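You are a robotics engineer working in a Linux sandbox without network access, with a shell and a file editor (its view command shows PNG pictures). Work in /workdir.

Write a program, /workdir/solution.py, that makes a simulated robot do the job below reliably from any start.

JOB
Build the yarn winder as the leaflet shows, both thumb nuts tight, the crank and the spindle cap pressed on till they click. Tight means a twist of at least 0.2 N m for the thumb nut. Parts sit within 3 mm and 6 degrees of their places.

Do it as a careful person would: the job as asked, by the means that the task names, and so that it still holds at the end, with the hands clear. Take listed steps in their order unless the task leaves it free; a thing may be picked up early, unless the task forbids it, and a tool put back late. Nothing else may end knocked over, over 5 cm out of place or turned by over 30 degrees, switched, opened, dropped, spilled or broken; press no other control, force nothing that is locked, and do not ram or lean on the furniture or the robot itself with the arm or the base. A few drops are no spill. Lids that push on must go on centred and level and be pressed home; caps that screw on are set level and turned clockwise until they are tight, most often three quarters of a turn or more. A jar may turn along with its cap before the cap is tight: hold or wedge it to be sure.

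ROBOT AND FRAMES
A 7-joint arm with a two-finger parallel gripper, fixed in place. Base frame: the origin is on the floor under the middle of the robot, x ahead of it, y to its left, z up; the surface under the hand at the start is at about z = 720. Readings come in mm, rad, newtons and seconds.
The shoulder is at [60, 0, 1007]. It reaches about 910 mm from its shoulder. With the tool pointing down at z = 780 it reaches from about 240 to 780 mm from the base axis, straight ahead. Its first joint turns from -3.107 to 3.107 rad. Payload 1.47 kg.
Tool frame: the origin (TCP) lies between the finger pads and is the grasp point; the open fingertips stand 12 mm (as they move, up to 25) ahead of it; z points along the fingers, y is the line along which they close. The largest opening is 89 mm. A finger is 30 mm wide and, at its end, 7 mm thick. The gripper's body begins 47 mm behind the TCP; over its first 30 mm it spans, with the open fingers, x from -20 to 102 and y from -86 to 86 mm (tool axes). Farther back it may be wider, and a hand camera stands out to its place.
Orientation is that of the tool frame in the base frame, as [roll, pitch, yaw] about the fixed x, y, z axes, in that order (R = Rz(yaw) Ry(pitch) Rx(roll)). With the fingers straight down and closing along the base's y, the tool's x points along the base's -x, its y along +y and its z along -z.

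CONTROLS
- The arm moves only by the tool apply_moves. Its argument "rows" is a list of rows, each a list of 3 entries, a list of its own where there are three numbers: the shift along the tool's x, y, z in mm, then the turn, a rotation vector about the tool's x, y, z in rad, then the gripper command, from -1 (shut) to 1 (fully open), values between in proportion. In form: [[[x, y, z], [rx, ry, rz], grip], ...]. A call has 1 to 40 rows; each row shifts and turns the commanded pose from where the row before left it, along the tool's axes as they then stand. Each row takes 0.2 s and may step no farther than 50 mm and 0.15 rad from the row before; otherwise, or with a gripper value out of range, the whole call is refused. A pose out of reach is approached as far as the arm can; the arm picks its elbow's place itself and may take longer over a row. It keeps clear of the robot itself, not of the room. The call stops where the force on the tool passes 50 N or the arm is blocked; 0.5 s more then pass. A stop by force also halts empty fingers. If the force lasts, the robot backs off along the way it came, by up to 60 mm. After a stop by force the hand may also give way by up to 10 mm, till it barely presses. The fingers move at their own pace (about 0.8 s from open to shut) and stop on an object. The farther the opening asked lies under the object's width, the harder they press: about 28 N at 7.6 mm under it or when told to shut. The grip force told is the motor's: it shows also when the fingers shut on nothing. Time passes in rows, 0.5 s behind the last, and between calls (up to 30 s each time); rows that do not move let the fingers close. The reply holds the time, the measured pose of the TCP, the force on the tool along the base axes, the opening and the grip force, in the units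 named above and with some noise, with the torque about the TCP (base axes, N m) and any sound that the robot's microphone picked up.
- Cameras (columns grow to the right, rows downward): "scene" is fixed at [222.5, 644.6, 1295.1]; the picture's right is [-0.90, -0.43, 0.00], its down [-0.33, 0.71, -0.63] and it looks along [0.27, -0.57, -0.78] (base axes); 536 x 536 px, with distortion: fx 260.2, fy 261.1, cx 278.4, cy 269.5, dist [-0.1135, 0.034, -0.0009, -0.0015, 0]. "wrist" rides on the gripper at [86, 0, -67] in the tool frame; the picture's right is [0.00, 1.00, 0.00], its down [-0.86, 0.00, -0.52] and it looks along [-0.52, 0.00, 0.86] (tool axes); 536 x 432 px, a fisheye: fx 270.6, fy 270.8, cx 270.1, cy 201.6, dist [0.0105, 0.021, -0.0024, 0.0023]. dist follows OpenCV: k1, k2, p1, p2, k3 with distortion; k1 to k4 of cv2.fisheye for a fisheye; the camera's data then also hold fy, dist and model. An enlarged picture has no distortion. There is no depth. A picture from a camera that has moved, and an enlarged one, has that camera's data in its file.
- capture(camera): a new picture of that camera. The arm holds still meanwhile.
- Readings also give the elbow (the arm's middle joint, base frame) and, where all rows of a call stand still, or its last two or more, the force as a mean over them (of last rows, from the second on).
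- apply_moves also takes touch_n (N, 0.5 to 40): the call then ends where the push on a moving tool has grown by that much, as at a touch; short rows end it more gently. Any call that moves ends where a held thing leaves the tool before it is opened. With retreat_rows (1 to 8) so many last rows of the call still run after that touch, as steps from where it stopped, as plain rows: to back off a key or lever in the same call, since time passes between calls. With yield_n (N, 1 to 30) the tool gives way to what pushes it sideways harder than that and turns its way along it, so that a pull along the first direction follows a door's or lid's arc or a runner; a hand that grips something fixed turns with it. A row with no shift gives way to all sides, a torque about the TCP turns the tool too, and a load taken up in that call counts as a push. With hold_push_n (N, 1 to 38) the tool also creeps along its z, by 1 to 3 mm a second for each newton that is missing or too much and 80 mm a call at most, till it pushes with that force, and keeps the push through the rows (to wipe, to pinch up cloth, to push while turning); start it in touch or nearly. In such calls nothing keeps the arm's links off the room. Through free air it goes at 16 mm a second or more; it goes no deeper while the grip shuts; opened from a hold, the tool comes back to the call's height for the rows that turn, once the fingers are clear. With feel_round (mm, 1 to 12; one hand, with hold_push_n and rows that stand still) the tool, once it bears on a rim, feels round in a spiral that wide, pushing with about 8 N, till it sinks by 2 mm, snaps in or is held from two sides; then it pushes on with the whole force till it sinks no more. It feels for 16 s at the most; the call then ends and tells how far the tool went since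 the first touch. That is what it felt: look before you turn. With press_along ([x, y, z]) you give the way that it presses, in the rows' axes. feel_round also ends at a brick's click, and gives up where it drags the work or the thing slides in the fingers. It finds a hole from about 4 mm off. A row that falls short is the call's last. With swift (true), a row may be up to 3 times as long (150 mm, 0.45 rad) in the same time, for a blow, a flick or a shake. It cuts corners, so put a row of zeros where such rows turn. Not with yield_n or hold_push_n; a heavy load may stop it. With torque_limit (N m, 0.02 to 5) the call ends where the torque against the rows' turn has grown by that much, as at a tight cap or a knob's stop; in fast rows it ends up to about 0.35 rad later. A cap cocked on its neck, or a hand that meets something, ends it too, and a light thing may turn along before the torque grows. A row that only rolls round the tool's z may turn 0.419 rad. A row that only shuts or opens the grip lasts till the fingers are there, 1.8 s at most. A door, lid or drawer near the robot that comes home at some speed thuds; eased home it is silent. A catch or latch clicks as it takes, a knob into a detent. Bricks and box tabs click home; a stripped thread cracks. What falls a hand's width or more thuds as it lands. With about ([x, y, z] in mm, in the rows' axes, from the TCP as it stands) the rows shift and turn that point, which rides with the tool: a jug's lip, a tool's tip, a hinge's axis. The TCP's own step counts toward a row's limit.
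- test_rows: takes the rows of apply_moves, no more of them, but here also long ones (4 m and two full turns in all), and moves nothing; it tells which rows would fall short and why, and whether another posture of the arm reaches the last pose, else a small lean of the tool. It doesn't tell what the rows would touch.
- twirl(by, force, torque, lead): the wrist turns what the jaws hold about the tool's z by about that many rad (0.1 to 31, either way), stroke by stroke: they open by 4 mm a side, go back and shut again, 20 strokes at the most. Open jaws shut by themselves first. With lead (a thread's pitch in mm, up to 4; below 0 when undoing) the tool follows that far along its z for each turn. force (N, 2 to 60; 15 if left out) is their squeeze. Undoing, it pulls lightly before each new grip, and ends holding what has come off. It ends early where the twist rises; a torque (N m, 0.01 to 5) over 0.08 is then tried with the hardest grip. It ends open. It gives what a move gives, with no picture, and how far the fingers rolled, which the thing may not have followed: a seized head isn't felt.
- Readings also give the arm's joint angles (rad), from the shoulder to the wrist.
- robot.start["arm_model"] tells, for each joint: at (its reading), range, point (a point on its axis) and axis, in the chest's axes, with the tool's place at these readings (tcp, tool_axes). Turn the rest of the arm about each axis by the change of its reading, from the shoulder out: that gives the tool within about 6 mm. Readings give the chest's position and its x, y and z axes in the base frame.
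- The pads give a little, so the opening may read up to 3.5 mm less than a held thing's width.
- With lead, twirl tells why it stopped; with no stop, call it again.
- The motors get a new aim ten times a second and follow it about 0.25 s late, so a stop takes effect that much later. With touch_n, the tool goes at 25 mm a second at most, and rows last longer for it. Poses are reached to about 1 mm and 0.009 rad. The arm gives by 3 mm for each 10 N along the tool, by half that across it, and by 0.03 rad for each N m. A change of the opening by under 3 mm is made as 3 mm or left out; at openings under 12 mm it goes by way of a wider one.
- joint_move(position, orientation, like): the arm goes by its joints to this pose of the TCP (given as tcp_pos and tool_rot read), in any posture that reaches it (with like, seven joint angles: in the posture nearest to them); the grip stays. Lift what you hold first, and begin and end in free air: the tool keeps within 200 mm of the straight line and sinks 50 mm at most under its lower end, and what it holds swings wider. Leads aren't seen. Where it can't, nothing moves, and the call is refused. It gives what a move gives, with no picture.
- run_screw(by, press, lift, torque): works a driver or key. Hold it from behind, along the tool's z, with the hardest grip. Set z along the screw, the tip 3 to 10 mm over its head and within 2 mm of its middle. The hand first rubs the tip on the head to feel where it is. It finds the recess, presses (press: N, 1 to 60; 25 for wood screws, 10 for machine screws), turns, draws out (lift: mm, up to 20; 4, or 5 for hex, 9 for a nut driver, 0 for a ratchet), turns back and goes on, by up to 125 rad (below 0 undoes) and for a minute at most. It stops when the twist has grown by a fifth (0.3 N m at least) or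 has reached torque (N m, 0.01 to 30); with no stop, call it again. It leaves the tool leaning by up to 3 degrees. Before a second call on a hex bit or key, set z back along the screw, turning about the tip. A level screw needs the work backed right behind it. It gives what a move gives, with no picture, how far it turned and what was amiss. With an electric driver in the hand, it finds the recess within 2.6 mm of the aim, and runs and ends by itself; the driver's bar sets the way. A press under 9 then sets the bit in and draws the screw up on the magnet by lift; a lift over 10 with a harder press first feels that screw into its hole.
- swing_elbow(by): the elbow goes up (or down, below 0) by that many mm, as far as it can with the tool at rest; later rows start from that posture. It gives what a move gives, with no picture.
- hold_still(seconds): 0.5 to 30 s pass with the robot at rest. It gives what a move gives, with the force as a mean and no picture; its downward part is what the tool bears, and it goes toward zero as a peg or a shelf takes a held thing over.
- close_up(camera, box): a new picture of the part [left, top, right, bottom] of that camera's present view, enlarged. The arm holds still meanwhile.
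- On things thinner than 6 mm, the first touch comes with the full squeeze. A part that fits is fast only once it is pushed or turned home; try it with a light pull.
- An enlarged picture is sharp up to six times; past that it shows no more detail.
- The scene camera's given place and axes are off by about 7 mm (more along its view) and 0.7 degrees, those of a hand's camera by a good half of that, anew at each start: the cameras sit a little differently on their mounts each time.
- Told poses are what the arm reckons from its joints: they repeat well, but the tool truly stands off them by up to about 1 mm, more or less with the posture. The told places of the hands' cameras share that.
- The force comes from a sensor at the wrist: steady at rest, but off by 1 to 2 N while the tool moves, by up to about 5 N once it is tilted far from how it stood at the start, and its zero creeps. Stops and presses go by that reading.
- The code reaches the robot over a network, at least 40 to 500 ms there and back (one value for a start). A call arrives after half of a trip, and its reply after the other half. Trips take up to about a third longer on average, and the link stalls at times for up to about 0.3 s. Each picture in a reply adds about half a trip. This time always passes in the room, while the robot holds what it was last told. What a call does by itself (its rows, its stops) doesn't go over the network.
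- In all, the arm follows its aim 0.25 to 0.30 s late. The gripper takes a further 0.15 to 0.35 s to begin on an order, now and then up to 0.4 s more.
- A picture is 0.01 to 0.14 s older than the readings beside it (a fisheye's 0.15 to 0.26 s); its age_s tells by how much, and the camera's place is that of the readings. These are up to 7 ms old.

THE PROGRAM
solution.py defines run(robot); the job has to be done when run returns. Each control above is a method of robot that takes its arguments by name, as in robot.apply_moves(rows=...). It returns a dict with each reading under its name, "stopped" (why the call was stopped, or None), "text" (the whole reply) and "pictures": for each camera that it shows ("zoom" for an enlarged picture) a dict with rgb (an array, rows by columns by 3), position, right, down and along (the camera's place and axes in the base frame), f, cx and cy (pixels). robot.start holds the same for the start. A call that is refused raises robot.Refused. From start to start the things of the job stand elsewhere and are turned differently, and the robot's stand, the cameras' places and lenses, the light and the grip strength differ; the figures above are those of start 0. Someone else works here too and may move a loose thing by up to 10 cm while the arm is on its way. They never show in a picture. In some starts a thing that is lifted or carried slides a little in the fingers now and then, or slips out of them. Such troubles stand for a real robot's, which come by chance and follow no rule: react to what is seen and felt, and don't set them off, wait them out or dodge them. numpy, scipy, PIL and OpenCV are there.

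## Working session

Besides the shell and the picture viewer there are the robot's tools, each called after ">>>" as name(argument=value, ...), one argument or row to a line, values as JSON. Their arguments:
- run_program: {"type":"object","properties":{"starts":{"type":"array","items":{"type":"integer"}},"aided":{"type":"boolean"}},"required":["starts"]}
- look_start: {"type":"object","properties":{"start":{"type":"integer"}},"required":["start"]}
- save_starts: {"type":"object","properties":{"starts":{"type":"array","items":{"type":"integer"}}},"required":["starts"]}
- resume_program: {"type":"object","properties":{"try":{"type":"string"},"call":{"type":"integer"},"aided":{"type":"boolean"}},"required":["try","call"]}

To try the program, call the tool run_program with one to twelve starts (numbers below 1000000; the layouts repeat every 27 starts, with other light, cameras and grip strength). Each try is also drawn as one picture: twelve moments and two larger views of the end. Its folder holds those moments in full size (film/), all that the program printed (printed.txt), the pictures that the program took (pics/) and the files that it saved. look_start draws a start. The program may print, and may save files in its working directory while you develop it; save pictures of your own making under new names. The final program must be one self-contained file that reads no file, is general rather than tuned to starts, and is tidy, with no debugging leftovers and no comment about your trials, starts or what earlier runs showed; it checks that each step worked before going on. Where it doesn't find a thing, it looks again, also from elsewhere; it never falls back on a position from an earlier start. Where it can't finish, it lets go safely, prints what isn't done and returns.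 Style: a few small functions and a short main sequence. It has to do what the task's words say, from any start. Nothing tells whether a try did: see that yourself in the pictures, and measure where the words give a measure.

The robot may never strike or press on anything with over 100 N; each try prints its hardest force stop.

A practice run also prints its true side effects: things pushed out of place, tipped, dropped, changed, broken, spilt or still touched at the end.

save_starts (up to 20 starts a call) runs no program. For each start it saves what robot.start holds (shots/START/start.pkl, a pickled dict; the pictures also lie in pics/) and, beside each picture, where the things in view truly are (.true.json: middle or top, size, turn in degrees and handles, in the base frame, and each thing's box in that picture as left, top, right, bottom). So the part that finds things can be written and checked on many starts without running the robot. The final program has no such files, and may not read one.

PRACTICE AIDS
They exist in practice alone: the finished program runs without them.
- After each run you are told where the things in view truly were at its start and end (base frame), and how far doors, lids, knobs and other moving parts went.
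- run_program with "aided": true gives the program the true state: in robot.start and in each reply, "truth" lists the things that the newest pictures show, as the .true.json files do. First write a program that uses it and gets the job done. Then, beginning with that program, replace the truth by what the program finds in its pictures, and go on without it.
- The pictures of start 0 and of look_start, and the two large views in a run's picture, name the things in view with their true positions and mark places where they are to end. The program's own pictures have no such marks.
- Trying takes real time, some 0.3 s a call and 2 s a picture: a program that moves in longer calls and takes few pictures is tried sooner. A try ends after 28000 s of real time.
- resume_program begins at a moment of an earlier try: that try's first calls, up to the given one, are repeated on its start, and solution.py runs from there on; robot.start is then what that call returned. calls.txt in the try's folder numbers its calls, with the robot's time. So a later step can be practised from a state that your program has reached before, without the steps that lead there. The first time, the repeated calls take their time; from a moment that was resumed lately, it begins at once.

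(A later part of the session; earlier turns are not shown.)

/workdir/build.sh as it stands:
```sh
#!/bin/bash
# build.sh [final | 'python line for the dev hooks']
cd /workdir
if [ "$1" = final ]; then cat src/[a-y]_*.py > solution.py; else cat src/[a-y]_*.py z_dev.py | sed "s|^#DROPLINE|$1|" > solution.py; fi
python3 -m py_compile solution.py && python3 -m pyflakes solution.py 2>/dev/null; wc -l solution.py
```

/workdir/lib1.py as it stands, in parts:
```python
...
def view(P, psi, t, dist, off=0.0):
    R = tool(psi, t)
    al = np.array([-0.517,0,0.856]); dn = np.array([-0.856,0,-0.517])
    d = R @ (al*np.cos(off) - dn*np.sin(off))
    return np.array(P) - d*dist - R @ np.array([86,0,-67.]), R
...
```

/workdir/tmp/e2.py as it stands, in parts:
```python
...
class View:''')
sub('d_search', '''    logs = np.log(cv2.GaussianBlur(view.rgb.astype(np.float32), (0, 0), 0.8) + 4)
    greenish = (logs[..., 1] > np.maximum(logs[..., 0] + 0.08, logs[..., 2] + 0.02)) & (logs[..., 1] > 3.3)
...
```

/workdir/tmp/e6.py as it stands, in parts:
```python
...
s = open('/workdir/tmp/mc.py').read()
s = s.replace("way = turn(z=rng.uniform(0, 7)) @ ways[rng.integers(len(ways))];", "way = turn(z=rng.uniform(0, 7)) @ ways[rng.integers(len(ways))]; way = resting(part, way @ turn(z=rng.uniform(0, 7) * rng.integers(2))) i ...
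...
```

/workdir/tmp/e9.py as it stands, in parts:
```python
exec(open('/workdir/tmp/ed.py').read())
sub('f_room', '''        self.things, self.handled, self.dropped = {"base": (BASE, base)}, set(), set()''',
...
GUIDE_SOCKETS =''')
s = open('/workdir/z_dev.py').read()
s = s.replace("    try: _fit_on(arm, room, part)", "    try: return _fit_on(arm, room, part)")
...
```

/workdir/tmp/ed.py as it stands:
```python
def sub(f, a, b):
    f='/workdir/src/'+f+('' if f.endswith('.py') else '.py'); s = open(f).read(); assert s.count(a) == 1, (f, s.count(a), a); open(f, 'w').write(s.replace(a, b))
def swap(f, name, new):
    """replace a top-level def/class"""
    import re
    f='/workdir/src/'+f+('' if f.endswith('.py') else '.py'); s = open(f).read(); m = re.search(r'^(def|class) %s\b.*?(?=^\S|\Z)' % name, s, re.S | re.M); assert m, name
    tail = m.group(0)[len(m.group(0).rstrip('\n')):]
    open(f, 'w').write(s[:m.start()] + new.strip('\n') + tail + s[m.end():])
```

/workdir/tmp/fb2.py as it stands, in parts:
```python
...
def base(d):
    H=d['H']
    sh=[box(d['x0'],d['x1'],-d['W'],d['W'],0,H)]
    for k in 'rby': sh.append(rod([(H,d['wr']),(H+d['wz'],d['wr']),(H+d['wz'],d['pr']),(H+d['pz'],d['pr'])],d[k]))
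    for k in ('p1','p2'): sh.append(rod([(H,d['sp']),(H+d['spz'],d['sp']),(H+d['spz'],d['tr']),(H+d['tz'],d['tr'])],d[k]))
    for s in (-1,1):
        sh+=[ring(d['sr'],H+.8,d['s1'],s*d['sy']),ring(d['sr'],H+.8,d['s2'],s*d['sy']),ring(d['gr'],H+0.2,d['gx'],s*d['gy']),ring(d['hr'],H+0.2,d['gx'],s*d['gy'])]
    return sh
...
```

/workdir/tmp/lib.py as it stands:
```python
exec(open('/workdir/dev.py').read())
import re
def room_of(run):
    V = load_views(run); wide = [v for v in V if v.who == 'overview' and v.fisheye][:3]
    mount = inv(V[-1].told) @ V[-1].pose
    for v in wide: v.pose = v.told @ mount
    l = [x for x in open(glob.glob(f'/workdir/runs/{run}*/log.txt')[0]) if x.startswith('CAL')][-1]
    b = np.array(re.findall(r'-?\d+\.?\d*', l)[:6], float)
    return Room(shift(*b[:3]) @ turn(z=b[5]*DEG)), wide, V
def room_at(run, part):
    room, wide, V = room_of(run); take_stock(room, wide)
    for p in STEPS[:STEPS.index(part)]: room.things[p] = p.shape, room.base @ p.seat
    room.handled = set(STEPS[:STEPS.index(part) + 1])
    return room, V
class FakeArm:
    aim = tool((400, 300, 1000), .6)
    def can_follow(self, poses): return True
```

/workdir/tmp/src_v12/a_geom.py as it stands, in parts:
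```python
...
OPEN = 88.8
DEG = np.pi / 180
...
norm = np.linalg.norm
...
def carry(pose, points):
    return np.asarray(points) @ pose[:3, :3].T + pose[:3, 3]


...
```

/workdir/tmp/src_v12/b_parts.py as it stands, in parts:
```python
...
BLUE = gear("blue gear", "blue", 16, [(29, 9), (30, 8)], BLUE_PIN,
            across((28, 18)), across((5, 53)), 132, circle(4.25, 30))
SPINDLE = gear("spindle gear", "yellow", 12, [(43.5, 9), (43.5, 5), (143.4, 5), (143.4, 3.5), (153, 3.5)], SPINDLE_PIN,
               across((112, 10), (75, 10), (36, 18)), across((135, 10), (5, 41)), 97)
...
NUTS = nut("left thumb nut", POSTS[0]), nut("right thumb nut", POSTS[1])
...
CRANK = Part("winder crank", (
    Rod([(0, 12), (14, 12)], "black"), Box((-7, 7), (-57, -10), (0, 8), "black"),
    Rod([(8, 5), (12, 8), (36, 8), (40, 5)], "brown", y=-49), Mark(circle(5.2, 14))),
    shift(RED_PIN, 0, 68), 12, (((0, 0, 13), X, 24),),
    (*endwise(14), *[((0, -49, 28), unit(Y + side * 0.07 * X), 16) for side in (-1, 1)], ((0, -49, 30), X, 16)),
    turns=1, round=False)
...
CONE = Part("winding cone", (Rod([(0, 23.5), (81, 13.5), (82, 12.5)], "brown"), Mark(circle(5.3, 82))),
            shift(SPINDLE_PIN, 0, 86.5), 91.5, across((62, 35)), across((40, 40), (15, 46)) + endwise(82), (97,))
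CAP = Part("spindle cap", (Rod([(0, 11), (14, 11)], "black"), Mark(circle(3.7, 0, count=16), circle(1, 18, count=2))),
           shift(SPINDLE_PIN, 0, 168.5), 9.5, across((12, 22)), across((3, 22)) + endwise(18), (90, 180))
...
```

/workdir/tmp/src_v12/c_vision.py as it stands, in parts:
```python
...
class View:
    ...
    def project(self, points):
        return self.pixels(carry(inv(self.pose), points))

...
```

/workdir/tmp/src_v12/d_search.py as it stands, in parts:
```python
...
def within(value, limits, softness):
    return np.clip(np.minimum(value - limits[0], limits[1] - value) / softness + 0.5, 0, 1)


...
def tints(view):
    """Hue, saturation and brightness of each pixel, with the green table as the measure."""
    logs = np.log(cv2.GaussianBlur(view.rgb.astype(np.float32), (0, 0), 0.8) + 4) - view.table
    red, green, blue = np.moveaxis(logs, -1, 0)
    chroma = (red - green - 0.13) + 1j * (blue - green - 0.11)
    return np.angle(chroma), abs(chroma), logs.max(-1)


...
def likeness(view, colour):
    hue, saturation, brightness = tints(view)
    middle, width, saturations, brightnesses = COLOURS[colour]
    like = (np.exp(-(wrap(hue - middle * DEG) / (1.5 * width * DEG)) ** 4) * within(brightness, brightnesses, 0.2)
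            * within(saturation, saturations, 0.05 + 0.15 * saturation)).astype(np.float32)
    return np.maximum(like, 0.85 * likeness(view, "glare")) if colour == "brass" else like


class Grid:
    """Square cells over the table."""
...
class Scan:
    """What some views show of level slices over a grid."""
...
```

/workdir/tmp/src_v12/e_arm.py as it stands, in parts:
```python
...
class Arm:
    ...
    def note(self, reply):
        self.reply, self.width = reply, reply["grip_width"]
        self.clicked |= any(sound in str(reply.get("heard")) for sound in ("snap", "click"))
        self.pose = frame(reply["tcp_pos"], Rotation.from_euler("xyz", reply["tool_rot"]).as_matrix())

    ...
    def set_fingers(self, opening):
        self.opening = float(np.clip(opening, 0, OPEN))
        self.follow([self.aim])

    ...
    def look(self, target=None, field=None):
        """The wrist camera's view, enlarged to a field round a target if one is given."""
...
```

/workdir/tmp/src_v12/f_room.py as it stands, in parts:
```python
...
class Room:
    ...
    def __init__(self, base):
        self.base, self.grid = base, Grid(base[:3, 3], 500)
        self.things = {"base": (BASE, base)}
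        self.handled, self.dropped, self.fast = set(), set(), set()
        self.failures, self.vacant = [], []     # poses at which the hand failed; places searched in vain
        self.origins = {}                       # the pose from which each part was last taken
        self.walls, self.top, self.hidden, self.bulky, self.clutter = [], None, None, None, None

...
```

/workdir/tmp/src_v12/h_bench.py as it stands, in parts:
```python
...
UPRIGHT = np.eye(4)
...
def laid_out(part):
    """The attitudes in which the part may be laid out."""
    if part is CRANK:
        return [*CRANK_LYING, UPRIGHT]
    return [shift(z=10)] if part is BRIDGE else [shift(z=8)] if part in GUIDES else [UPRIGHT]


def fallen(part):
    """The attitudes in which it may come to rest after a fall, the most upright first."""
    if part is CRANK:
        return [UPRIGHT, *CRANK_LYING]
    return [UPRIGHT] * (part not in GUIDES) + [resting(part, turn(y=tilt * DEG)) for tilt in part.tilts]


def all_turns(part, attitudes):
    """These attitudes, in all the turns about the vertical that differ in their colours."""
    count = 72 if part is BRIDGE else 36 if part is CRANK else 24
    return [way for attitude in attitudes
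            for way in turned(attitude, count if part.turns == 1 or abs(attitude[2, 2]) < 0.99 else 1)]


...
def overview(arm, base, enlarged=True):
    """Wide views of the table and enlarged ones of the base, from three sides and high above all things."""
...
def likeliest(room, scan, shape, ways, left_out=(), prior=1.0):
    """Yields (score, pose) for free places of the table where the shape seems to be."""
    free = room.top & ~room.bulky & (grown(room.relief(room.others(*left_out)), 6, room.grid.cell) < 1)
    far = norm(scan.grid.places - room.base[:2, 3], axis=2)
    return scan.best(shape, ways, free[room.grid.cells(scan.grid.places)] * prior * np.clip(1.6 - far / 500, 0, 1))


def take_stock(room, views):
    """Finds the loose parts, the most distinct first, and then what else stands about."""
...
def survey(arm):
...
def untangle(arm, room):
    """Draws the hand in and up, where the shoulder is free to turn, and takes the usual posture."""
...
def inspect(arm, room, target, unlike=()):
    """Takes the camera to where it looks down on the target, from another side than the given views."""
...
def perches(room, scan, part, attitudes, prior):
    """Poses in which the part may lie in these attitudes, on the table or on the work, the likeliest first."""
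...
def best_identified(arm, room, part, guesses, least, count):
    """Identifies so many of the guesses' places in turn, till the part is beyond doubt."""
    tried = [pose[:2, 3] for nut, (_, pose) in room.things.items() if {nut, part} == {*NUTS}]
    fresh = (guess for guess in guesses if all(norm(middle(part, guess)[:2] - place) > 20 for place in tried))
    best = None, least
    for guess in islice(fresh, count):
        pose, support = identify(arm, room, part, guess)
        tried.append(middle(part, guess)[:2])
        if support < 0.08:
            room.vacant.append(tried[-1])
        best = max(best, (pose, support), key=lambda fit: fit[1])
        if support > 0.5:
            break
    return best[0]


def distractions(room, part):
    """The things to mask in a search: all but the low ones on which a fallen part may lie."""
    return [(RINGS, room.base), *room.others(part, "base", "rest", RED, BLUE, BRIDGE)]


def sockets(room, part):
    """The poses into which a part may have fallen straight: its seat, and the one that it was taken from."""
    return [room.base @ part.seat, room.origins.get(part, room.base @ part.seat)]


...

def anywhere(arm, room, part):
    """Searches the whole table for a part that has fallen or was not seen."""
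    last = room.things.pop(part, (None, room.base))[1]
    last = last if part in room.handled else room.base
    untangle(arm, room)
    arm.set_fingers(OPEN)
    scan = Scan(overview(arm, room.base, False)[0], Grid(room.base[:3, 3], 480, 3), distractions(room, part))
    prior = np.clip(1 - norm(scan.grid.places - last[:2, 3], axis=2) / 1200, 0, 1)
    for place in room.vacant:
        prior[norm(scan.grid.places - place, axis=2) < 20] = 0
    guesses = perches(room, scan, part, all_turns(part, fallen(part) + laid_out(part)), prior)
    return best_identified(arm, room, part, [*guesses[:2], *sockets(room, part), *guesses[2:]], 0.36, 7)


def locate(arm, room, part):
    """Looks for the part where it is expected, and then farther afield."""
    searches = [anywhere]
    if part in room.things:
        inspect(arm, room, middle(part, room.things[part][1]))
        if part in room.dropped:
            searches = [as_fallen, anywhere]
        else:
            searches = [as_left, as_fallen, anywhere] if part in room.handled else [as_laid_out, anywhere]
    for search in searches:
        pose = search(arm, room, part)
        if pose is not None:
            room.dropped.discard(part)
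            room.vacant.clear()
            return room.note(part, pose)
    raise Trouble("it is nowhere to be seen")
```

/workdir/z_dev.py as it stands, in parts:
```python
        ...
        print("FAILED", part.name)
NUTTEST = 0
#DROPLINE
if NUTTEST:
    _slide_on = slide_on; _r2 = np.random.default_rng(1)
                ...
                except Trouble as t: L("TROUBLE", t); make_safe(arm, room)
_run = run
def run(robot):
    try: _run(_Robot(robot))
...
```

View /workdir/tmp/a.png

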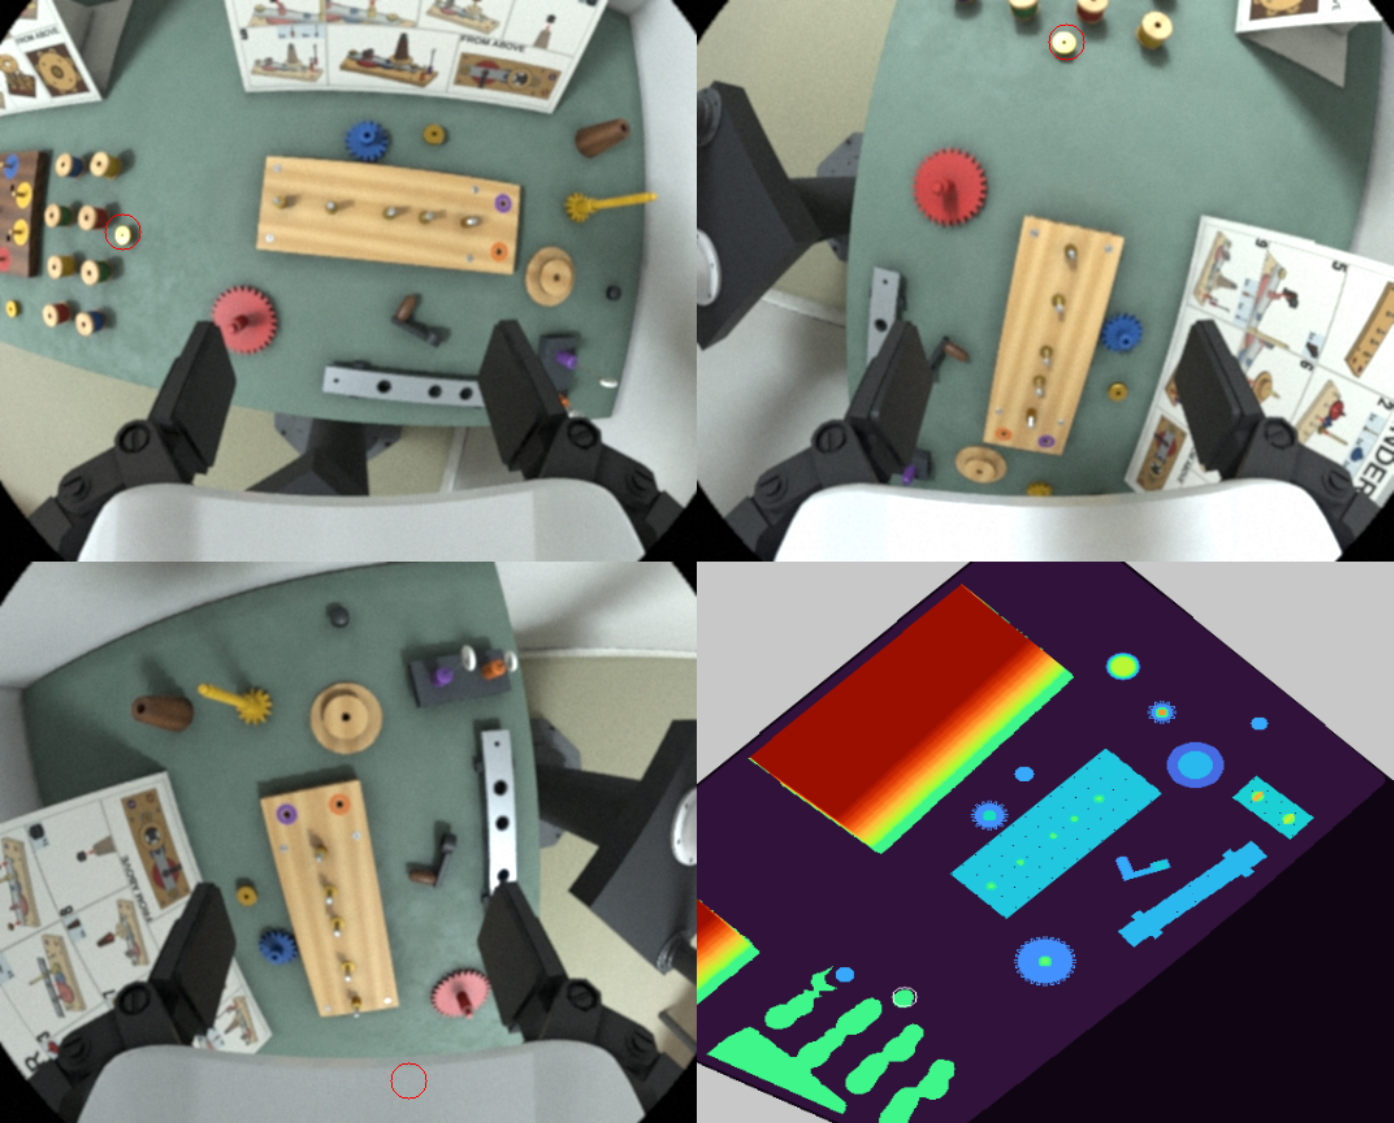

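```bash
cd /workdir; cat > tmp/t79.py <<'E'
exec(open('/workdir/tmp/lib.py').read())
room,wide,V=room_of('048_start3004')
for v in wide[:2]:
    u=v.project(np.array([[164,628,734.]]))[0].astype(int); h,s,b=tints(v)
    for d in ((3,0),(-3,0),(0,3),(0,-3),(2,2),(-2,-2)):
        y,x=u[1]+d[1],u[0]+d[0]; print(v.rgb[y,x],'hue %.0f sat %.2f bright %.2f'%(h[y,x]/DEG,s[y,x],b[y,x]))
    print('table',np.exp(np.ravel(v.table)[:3])-4)
    u=v.project(np.array([[141,679,756.],[442,428,742],[580,213,738]])).astype(int)
    for x,y in u:
        y=min(y+3,431); x=min(x+3,535); print(' other',v.rgb[y,x],'hue %.0f sat %.2f bright %.2f'%(h[y,x]/DEG,s[y,x],b[y,x]))
E
python3 tmp/t79.py; grep -n "self.table" -B3 -A8 src/c_vision.py | head -50; ls runs | wc -l; ls runs/*/views.pkl | wc -l; sed -n '/def load_views/,/^def /p' dev.py
```

```text
[255 255 205] hue -79 sat 0.27 bright 0.80
[254 254 197] hue -80 sat 0.28 bright 0.78
[218 214 143] hue -80 sat 0.37 bright 0.71
[255 255 194] hue -81 sat 0.31 bright 0.76
[255 255 190] hue -80 sat 0.32 bright 0.76
[255 255 191] hue -81 sat 0.31 bright 0.77
table [112.42 135.42 125.32]
 other [215 185 142] hue -57 sat 0.37 bright 0.61
 other [206 172 117] hue -61 sat 0.48 bright 0.59
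 other [154 123  81] hue -60 sat 0.52 bright 0.31
[255 255 221] hue -74 sat 0.20 bright 0.70
[236 230 164] hue -78 sat 0.34 bright 0.58
[255 255 194] hue -79 sat 0.30 bright 0.69
[255 255 240] hue -63 sat 0.12 bright 0.70
[255 255 212] hue -76 sat 0.23 bright 0.70
[255 255 224] hue -70 sat 0.17 bright 0.70
table [124.32 150.6  138.93]
 other [255 241 183] hue -69 sat 0.32 bright 0.70
 other [200 163 107] hue -61 sat 0.50 bright 0.48
 other [198 171 119] hue -62 sat 0.43 bright 0.44
31-        self.size = np.array(self.rgb.shape[1::-1])
32-        self.tone = cv2.GaussianBlur(np.sqrt(self.rgb.astype(np.float32) + 4), (0, 0), 0.8)
33-        coarse = cv2.resize(self.tone, None, fx=1 / 6, fy=1 / 6, interpolation=cv2.INTER_AREA)
34:        self.table = table_colour(2 * np.log(coarse).reshape(-1, 3), wide and wide.table)
35-
36-    def pixels(self, points):
37-        """Where points given in the camera's axes show."""
38-        x, y, z = np.moveaxis(points, -1, 0)
39-        k, aside = self.dist, np.hypot(x, y) + 1e-9
40-        if self.fisheye:
41-            angle = np.arctan2(aside, z)
42-            scale = angle * np.polyval([*k[::-1], 1], angle ** 2) / aside
151
109
def load_views(run):
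    d = glob.glob(f'/workdir/runs/{run}*')[0]; out = []
    files = sorted((f for f in glob.glob(d + '/pics/*.json') if not f.endswith('true.json')), key=lambda f: (int(f.split('/')[-1].split('_')[0]), f))
    meta = pickle.load(open(d + '/views.pkl', 'rb')); files = files[len(files) - len(meta):]
    V = [LazyView(f, c) for c, f in zip(meta, files)]; last = None
    for v in V:
        v.earlier = last if not v.fisheye else None
        if v.fisheye: last = v
    return V
```

```bash
cd /workdir; cat > tmp/t80.py <<'E'
exec(open('/workdir/tmp/lib.py').read())
import sys
old=likeness
def new(view,colour):
    like=old(view,colour)
    if colour=='brass': like=np.maximum(like,0.85*within(view.rgb[...,:2].min(-1).astype(np.float32),(240,300),12)).astype(np.float32)
    return like
runs=[f.split('/')[1] for f in sorted(glob.glob('runs/0[2-4]*/views.pkl'))][int(sys.argv[1])::2]
for run in runs:
    log=open(f'runs/{run}/log.txt').read()
    if 'CAL' not in log: continue
    true=[np.array(m[1].split()[:2],float) for n in ('left','right') if (m:=re.search(r'still_there %s thumb nut .* sup \S+ \[(.*?)\]'%n,log))]
    if run=='048_start3004': true.append(np.array([164,628.]))
    if not true: continue
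    try: room,wide,V=room_of(run)
    except Exception as e: continue
    if len(wide)<3: continue
    take_stock(room,wide); out=[]
    for f in (old,new):
        likeness=f; scan=Scan(wide,room.grid)
        C=list(islice(likeliest(room,scan,NUTS[0].shape,[UPRIGHT],(*NUTS,SPINDLE,CAP)),6))
        good=[max([s for s,p in C if norm(p[:2,3]-t)<12],default=0) for t in true]
        bad=max([s for s,p in C if all(norm(p[:2,3]-t)>12 for t in true)],default=0)
        out.append((np.round(good,2).tolist(),round(float(bad),2)))
    likeness=old
    if len(true)==2 and (min(out[0][0])<out[0][1]+.1 or min(out[1][0])<out[1][1]+.1): print(run,out,'tbl %.0f'%np.exp(np.ravel(wide[0].table)[1]),flush=True)
print(len(runs),'runs')
E
(python3 tmp/t80.py 0 > tmp/o0.txt 2>&1 &  python3 tmp/t80.py 1 > tmp/o1.txt 2>&1; wait); cat tmp/o0.txt tmp/o1.txt | tail -50
```

```text
023_start8 [([0.98, 0.71], 0.7), ([0.98, 0.8], 0.7)] tbl 84
029_start11 [([0.96, 0.71], 0.71), ([0.96, 0.88], 0.71)] tbl 105
030_start104 [([0.98, 0.73], 0.71), ([0.98, 0.9], 0.71)] tbl 101
048_start3004 [([0.99, 0.0], 0.72), ([0.99, 0.7], 0.68)] tbl 139
048_start3008 [([0.98, 0.72], 0.64), ([0.98, 0.72], 0.64)] tbl 71
51 runs
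021_start2 [([0.99, 0.76], 0.71), ([0.99, 0.76], 0.71)] tbl 91
022_start2 [([0.98, 0.77], 0.7), ([0.98, 0.77], 0.7)] tbl 91
023_start7 [([0.99, 0.69], 0.71), ([0.99, 0.81], 0.71)] tbl 104
024_start11 [([0.96, 0.69], 0.71), ([0.96, 0.88], 0.71)] tbl 105
025_start22 [([0.97, 0.0], 0.95), ([0.97, 0.0], 0.95)] tbl 64
026_start23 [([0.98, 0.71], 0.69), ([0.98, 0.85], 0.69)] tbl 84
037_start1001 [([0.98, 0.71], 0.69), ([0.98, 0.81], 0.69)] tbl 93
048_start3005 [([0.98, 0.7], 0.71), ([0.98, 0.7], 0.71)] tbl 87
51 runs
```

```bash
cd /workdir; python3 - <<'E'
exec(open('/workdir/tmp/ed.py').read())
sub('d_search','''    return np.maximum(like, 0.85 * likeness(view, "glare")) if colour == "brass" else like
''','''    if colour == "glare":
        return np.maximum(like, within(view.rgb[..., :2].min(-1).astype(np.float32), (240, 300), 12))
    return np.maximum(like, 0.85 * likeness(view, "glare")) if colour == "brass" else like
''')
sub('f_room','''        self.failures, self.vacant = [], []     # poses at which the hand failed; places searched in vain
''','''        self.failures = []                      # poses at which the hand failed
        self.checked, self.searches = [], 0     # in the present search: (place, the hope left in it), and its rounds
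''')
sub('h_bench','''        if support < 0.08:
            room.vacant.append(tried[-1])
''','''        room.checked.append((tried[-1], 0.6 * (support > 0.08)))
''')
swap('h_bench','anywhere','''def tour(arm, room):
    """Yields wide views of the table from lower down, a stretch at a time."""
    for x, y in ((-250, -20), (-80, -150), (200, -100), (40, 90)):
        inspect(arm, room, carry(room.base, (x, y, 0)))
        yield arm.look()


def anywhere(arm, room, part):
    """Searches the whole table for a part that has fallen or was not seen, each time from other places."""
    last = room.things.pop(part, (None, room.base))[1]
    last = last if part in room.handled else room.base
    untangle(arm, room)
    arm.set_fingers(OPEN)
    views = list(tour(arm, room)) if room.searches % 2 else overview(arm, room.base, False)[0]
    scan = Scan(views, Grid(room.base[:3, 3], 480, 3), distractions(room, part))
    prior = np.clip(1 - norm(scan.grid.places - last[:2, 3], axis=2) / 1200, 0, 1)
    room.searches += 1
    for place, hope in room.checked:
        prior[norm(scan.grid.places - place, axis=2) < 20] *= hope
    guesses = perches(room, scan, part, all_turns(part, fallen(part) + laid_out(part)), prior)
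    return best_identified(arm, room, part, [*guesses[:2], *sockets(room, part), *guesses[2:]], 0.36, 7)
''')
sub('h_bench','''            room.vacant.clear()
''','''            room.checked, room.searches = [], 0
''')
E
grep -n vacant src/*.py z_dev.py; awk 'length>120' src/*.py
python3 - <<'E'
s=open('/workdir/z_dev.py').read()
s=s.replace('NUTTEST = 0\n','NUTTEST = 0\nFINDTEST = False\n').replace('_run = run\n','''if FINDTEST:
    def run(robot):
        arm = Arm(robot); room = survey(arm)
        for part in (NUTS[1], CAP, CRANK, BLUE, SPINDLE, CONE):
            was = room.things[part][1][:3, 3]; room.searches = 1; room.checked = []; t = arm.reply["clock"]
            pose = anywhere(arm, room, part); print("FIND", part.name, was.round(), pose is not None and pose[:3, 3].round(), len(room.checked), round(arm.reply["clock"] - t))
            if pose is not None: room.note(part, pose)
_run = run
''')
open('/workdir/z_dev.py','w').write(s)
E
./build.sh 'FINDTEST = True'
```

```text
2092 solution.py
```

>>> run_program(
  starts=[3004,3010,3002],
)

```text
start 3004: the program ran to its end; ended at 419 s after 179 calls; force stops 0; side effects: none; picture: runs/049_start3004/film.png
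truly, at the start (base frame, mm): red gear middle [230.0, 429.0, 747.0], turned 93.0 degrees; blue gear middle [492.0, 503.0, 735.0], turned -33.0 degrees; spindle gear middle [675.0, 259.0, 796.0], turned 70.0 degrees; gear bridge middle [351.0, 217.0, 734.0], turned -47.0 degrees; cone platter middle [580.0, 213.0, 729.0], turned -50.0 degrees; winding cone middle [759.0, 316.0, 761.0], turned 48.0 degrees; tall yarn guide middle [523.0, 122.0, 794.0], turned 48.0 degrees; short yarn guide middle [482.0, 78.0, 772.0], turned 48.0 degrees; thumb nut middle [164.0, 628.0, 727.0], turned -10.0 degrees; thumb nut middle [563.0, 458.0, 727.0], turned 38.0 degrees; winder crank middle [405.0, 288.0, 730.0], turned 93.0 degrees; spindle cap middle [653.0, 120.0, 729.0], turned 121.0 degrees; bridge rest middle [351.0, 217.0, 725.0], turned -47.0 degrees; guide block middle [503.0, 100.0, 732.0], turned -42.0 degrees; blue braiding bobbin middle [35.0, 573.0, 738.0], turned -45.0 degrees; green braiding bobbin middle [97.0, 617.0, 738.0], turned -45.0 degrees
truly, at the end (base frame, mm): red gear middle [230.0, 429.0, 747.0], turned 93.0 degrees; blue gear middle [492.0, 503.0, 735.0], turned -33.0 degrees; spindle gear middle [675.0, 259.0, 796.0], turned 70.0 degrees; gear bridge middle [351.0, 217.0, 734.0], turned -47.0 degrees; cone platter middle [580.0, 213.0, 729.0], turned -50.0 degrees; winding cone middle [759.0, 316.0, 761.0], turned 48.0 degrees; tall yarn guide middle [523.0, 122.0, 794.0], turned 48.0 degrees; short yarn guide middle [482.0, 78.0, 772.0], turned 48.0 degrees; thumb nut middle [164.0, 628.0, 727.0], turned -10.0 degrees; thumb nut middle [563.0, 458.0, 727.0], turned 38.0 degrees; winder crank middle [405.0, 288.0, 730.0], turned 93.0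 degrees; spindle cap middle [653.0, 120.0, 729.0], turned 121.0 degrees; leaflet middle [639.0, 595.0, 853.0], turned -41.0 degrees; guide block middle [503.0, 100.0, 732.0], turned -42.0 degrees
FIND right thumb nut [163. 626. 720.] [164. 626. 720.] 1 37
FIND spindle cap [653. 118. 720.] [651. 118. 719.] 3 67
FIND winder crank [393. 256. 732.] [394. 258. 732.] 1 56
FIND blue gear [489. 506. 720.] [491. 502. 719.] 1 61
FIND spindle gear [673. 258. 720.] [673. 257. 718.] 1 85
FIND winding cone [755. 314. 720.] [758. 315. 720.] 1 60

start 3010: the program ran to its end; ended at 357 s after 161 calls; force stops 0; side effects: none; picture: runs/049_start3010/film.png
truly, at the start (base frame, mm): red gear middle [365.0, 326.0, 747.0], turned 44.0 degrees; blue gear middle [494.0, 429.0, 735.0], turned 87.0 degrees; spindle gear middle [854.0, 140.0, 796.0], turned -129.0 degrees; gear bridge middle [446.0, 110.0, 734.0], turned -49.0 degrees; cone platter middle [632.0, 53.0, 729.0], turned -51.0 degrees; winding cone middle [801.0, 224.0, 761.0], turned -176.0 degrees; tall yarn guide middle [670.0, -46.0, 794.0], turned 45.0 degrees; short yarn guide middle [627.0, -89.0, 772.0], turned 45.0 degrees; thumb nut middle [618.0, 447.0, 727.0], turned 45.0 degrees; thumb nut middle [641.0, 367.0, 727.0], turned 110.0 degrees; winder crank middle [479.0, 255.0, 730.0], turned 110.0 degrees; spindle cap middle [805.0, 63.0, 729.0], turned 4.0 degrees; bridge rest middle [446.0, 110.0, 725.0], turned -49.0 degrees
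truly, at the end (base frame, mm): red gear middle [365.0, 326.0, 747.0], turned 44.0 degrees; blue gear middle [494.0, 429.0, 735.0], turned 87.0 degrees; spindle gear middle [854.0, 140.0, 796.0], turned -129.0 degrees; gear bridge middle [446.0, 110.0, 734.0], turned -49.0 degrees; cone platter middle [632.0, 53.0, 729.0], turned -51.0 degrees; winding cone middle [801.0, 224.0, 761.0], turned -176.0 degrees; tall yarn guide middle [670.0, -46.0, 794.0], turned 45.0 degrees; short yarn guide middle [627.0, -89.0, 772.0], turned 45.0 degrees; thumb nut middle [618.0, 447.0, 727.0], turned 45.0 degrees; thumb nut middle [641.0, 367.0, 727.0], turned 110.0 degrees; winder crank middle [479.0, 255.0, 730.0], turned 110.0 degrees; spindle cap middle [805.0, 63.0, 729.0], turned 4.0 degrees; leaflet middle [800.0, 460.0, 853.0], turned -44.0 degrees; bridge rest middle [446.0, 110.0, 725.0], turned -49.0 degrees; guide block middle [649.0, -67.0, 732.0], turned -45.0 degrees
FIND right thumb nut [642. 367. 720.] [642. 367. 720.] 1 35
FIND spindle cap [808.  63. 720.] [806.  64. 720.] 1 42
FIND winder crank [480. 223. 732.] [478. 225. 732.] 1 55
FIND blue gear [494. 431. 720.] [495. 429. 720.] 1 63
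FIND spindle gear [856. 141. 720.] [855. 141. 720.] 1 47
FIND winding cone [800. 225. 720.] [802. 224. 721.] 1 60

start 3002: the program ran to its end; ended at 591 s after 197 calls; force stops 0; side effects: none; picture: runs/049_start3002/film.png
truly, at the start (base frame, mm): red gear middle [168.0, 610.0, 747.0], turned 99.0 degrees; blue gear middle [208.0, 481.0, 735.0], turned -68.0 degrees; spindle gear middle [622.0, 337.0, 796.0], turned -26.0 degrees; gear bridge middle [212.0, 340.0, 734.0], turned -33.0 degrees; cone platter middle [366.0, 211.0, 729.0], turned 166.0 degrees; winding cone middle [550.0, 258.0, 761.0], turned -143.0 degrees; tall yarn guide middle [554.0, 136.0, 794.0], turned 21.0 degrees; short yarn guide middle [499.0, 114.0, 772.0], turned 21.0 degrees; thumb nut middle [177.0, 258.0, 727.0], turned 47.0 degrees; thumb nut middle [408.0, 573.0, 727.0], turned -66.0 degrees; winder crank middle [485.0, 429.0, 730.0], turned -23.0 degrees; spindle cap middle [273.0, 179.0, 729.0], turned -1.0 degrees; guide block middle [527.0, 125.0, 732.0], turned -69.0 degrees; bridge rest middle [212.0, 340.0, 725.0], turned -33.0 degrees
truly, at the end (base frame, mm): red gear middle [168.0, 610.0, 747.0], turned 99.0 degrees; blue gear middle [208.0, 481.0, 735.0], turned -68.0 degrees; spindle gear middle [622.0, 337.0, 796.0], turned -26.0 degrees; gear bridge middle [212.0, 340.0, 734.0], turned -33.0 degrees; cone platter middle [366.0, 211.0, 729.0], turned 166.0 degrees; winding cone middle [550.0, 258.0, 761.0], turned -143.0 degrees; tall yarn guide middle [554.0, 136.0, 794.0], turned 21.0 degrees; short yarn guide middle [499.0, 114.0, 772.0], turned 21.0 degrees; thumb nut middle [177.0, 258.0, 727.0], turned 47.0 degrees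; thumb nut middle [408.0, 573.0, 727.0], turned -66.0 degrees; winder crank middle [485.0, 429.0, 730.0], turned -23.0 degrees; spindle cap middle [273.0, 179.0, 729.0], turned -1.0 degrees; guide block middle [527.0, 125.0, 732.0], turned -69.0 degrees; leaflet middle [637.0, 540.0, 853.0], turned -48.0 degrees; bridge rest middle [212.0, 340.0, 725.0], turned -33.0 degrees
FIND right thumb nut [174. 256. 720.] [176. 258. 720.] 1 41
FIND spindle cap [272. 180. 720.] [272. 180. 720.] 1 41
FIND winder crank [464. 452. 732.] [462. 452. 732.] 4 233
FIND blue gear [208. 482. 720.] [206. 482. 720.] 1 66
FIND spindle gear [620. 336. 720.] [621. 338. 720.] 1 88
FIND winding cone [550. 258. 720.] [548. 259. 720.] 1 63
```

```bash
cd /workdir; rm -rf tmp/src_v13; cp -r src tmp/src_v13; ./build.sh
```

```text
2092 solution.py
```

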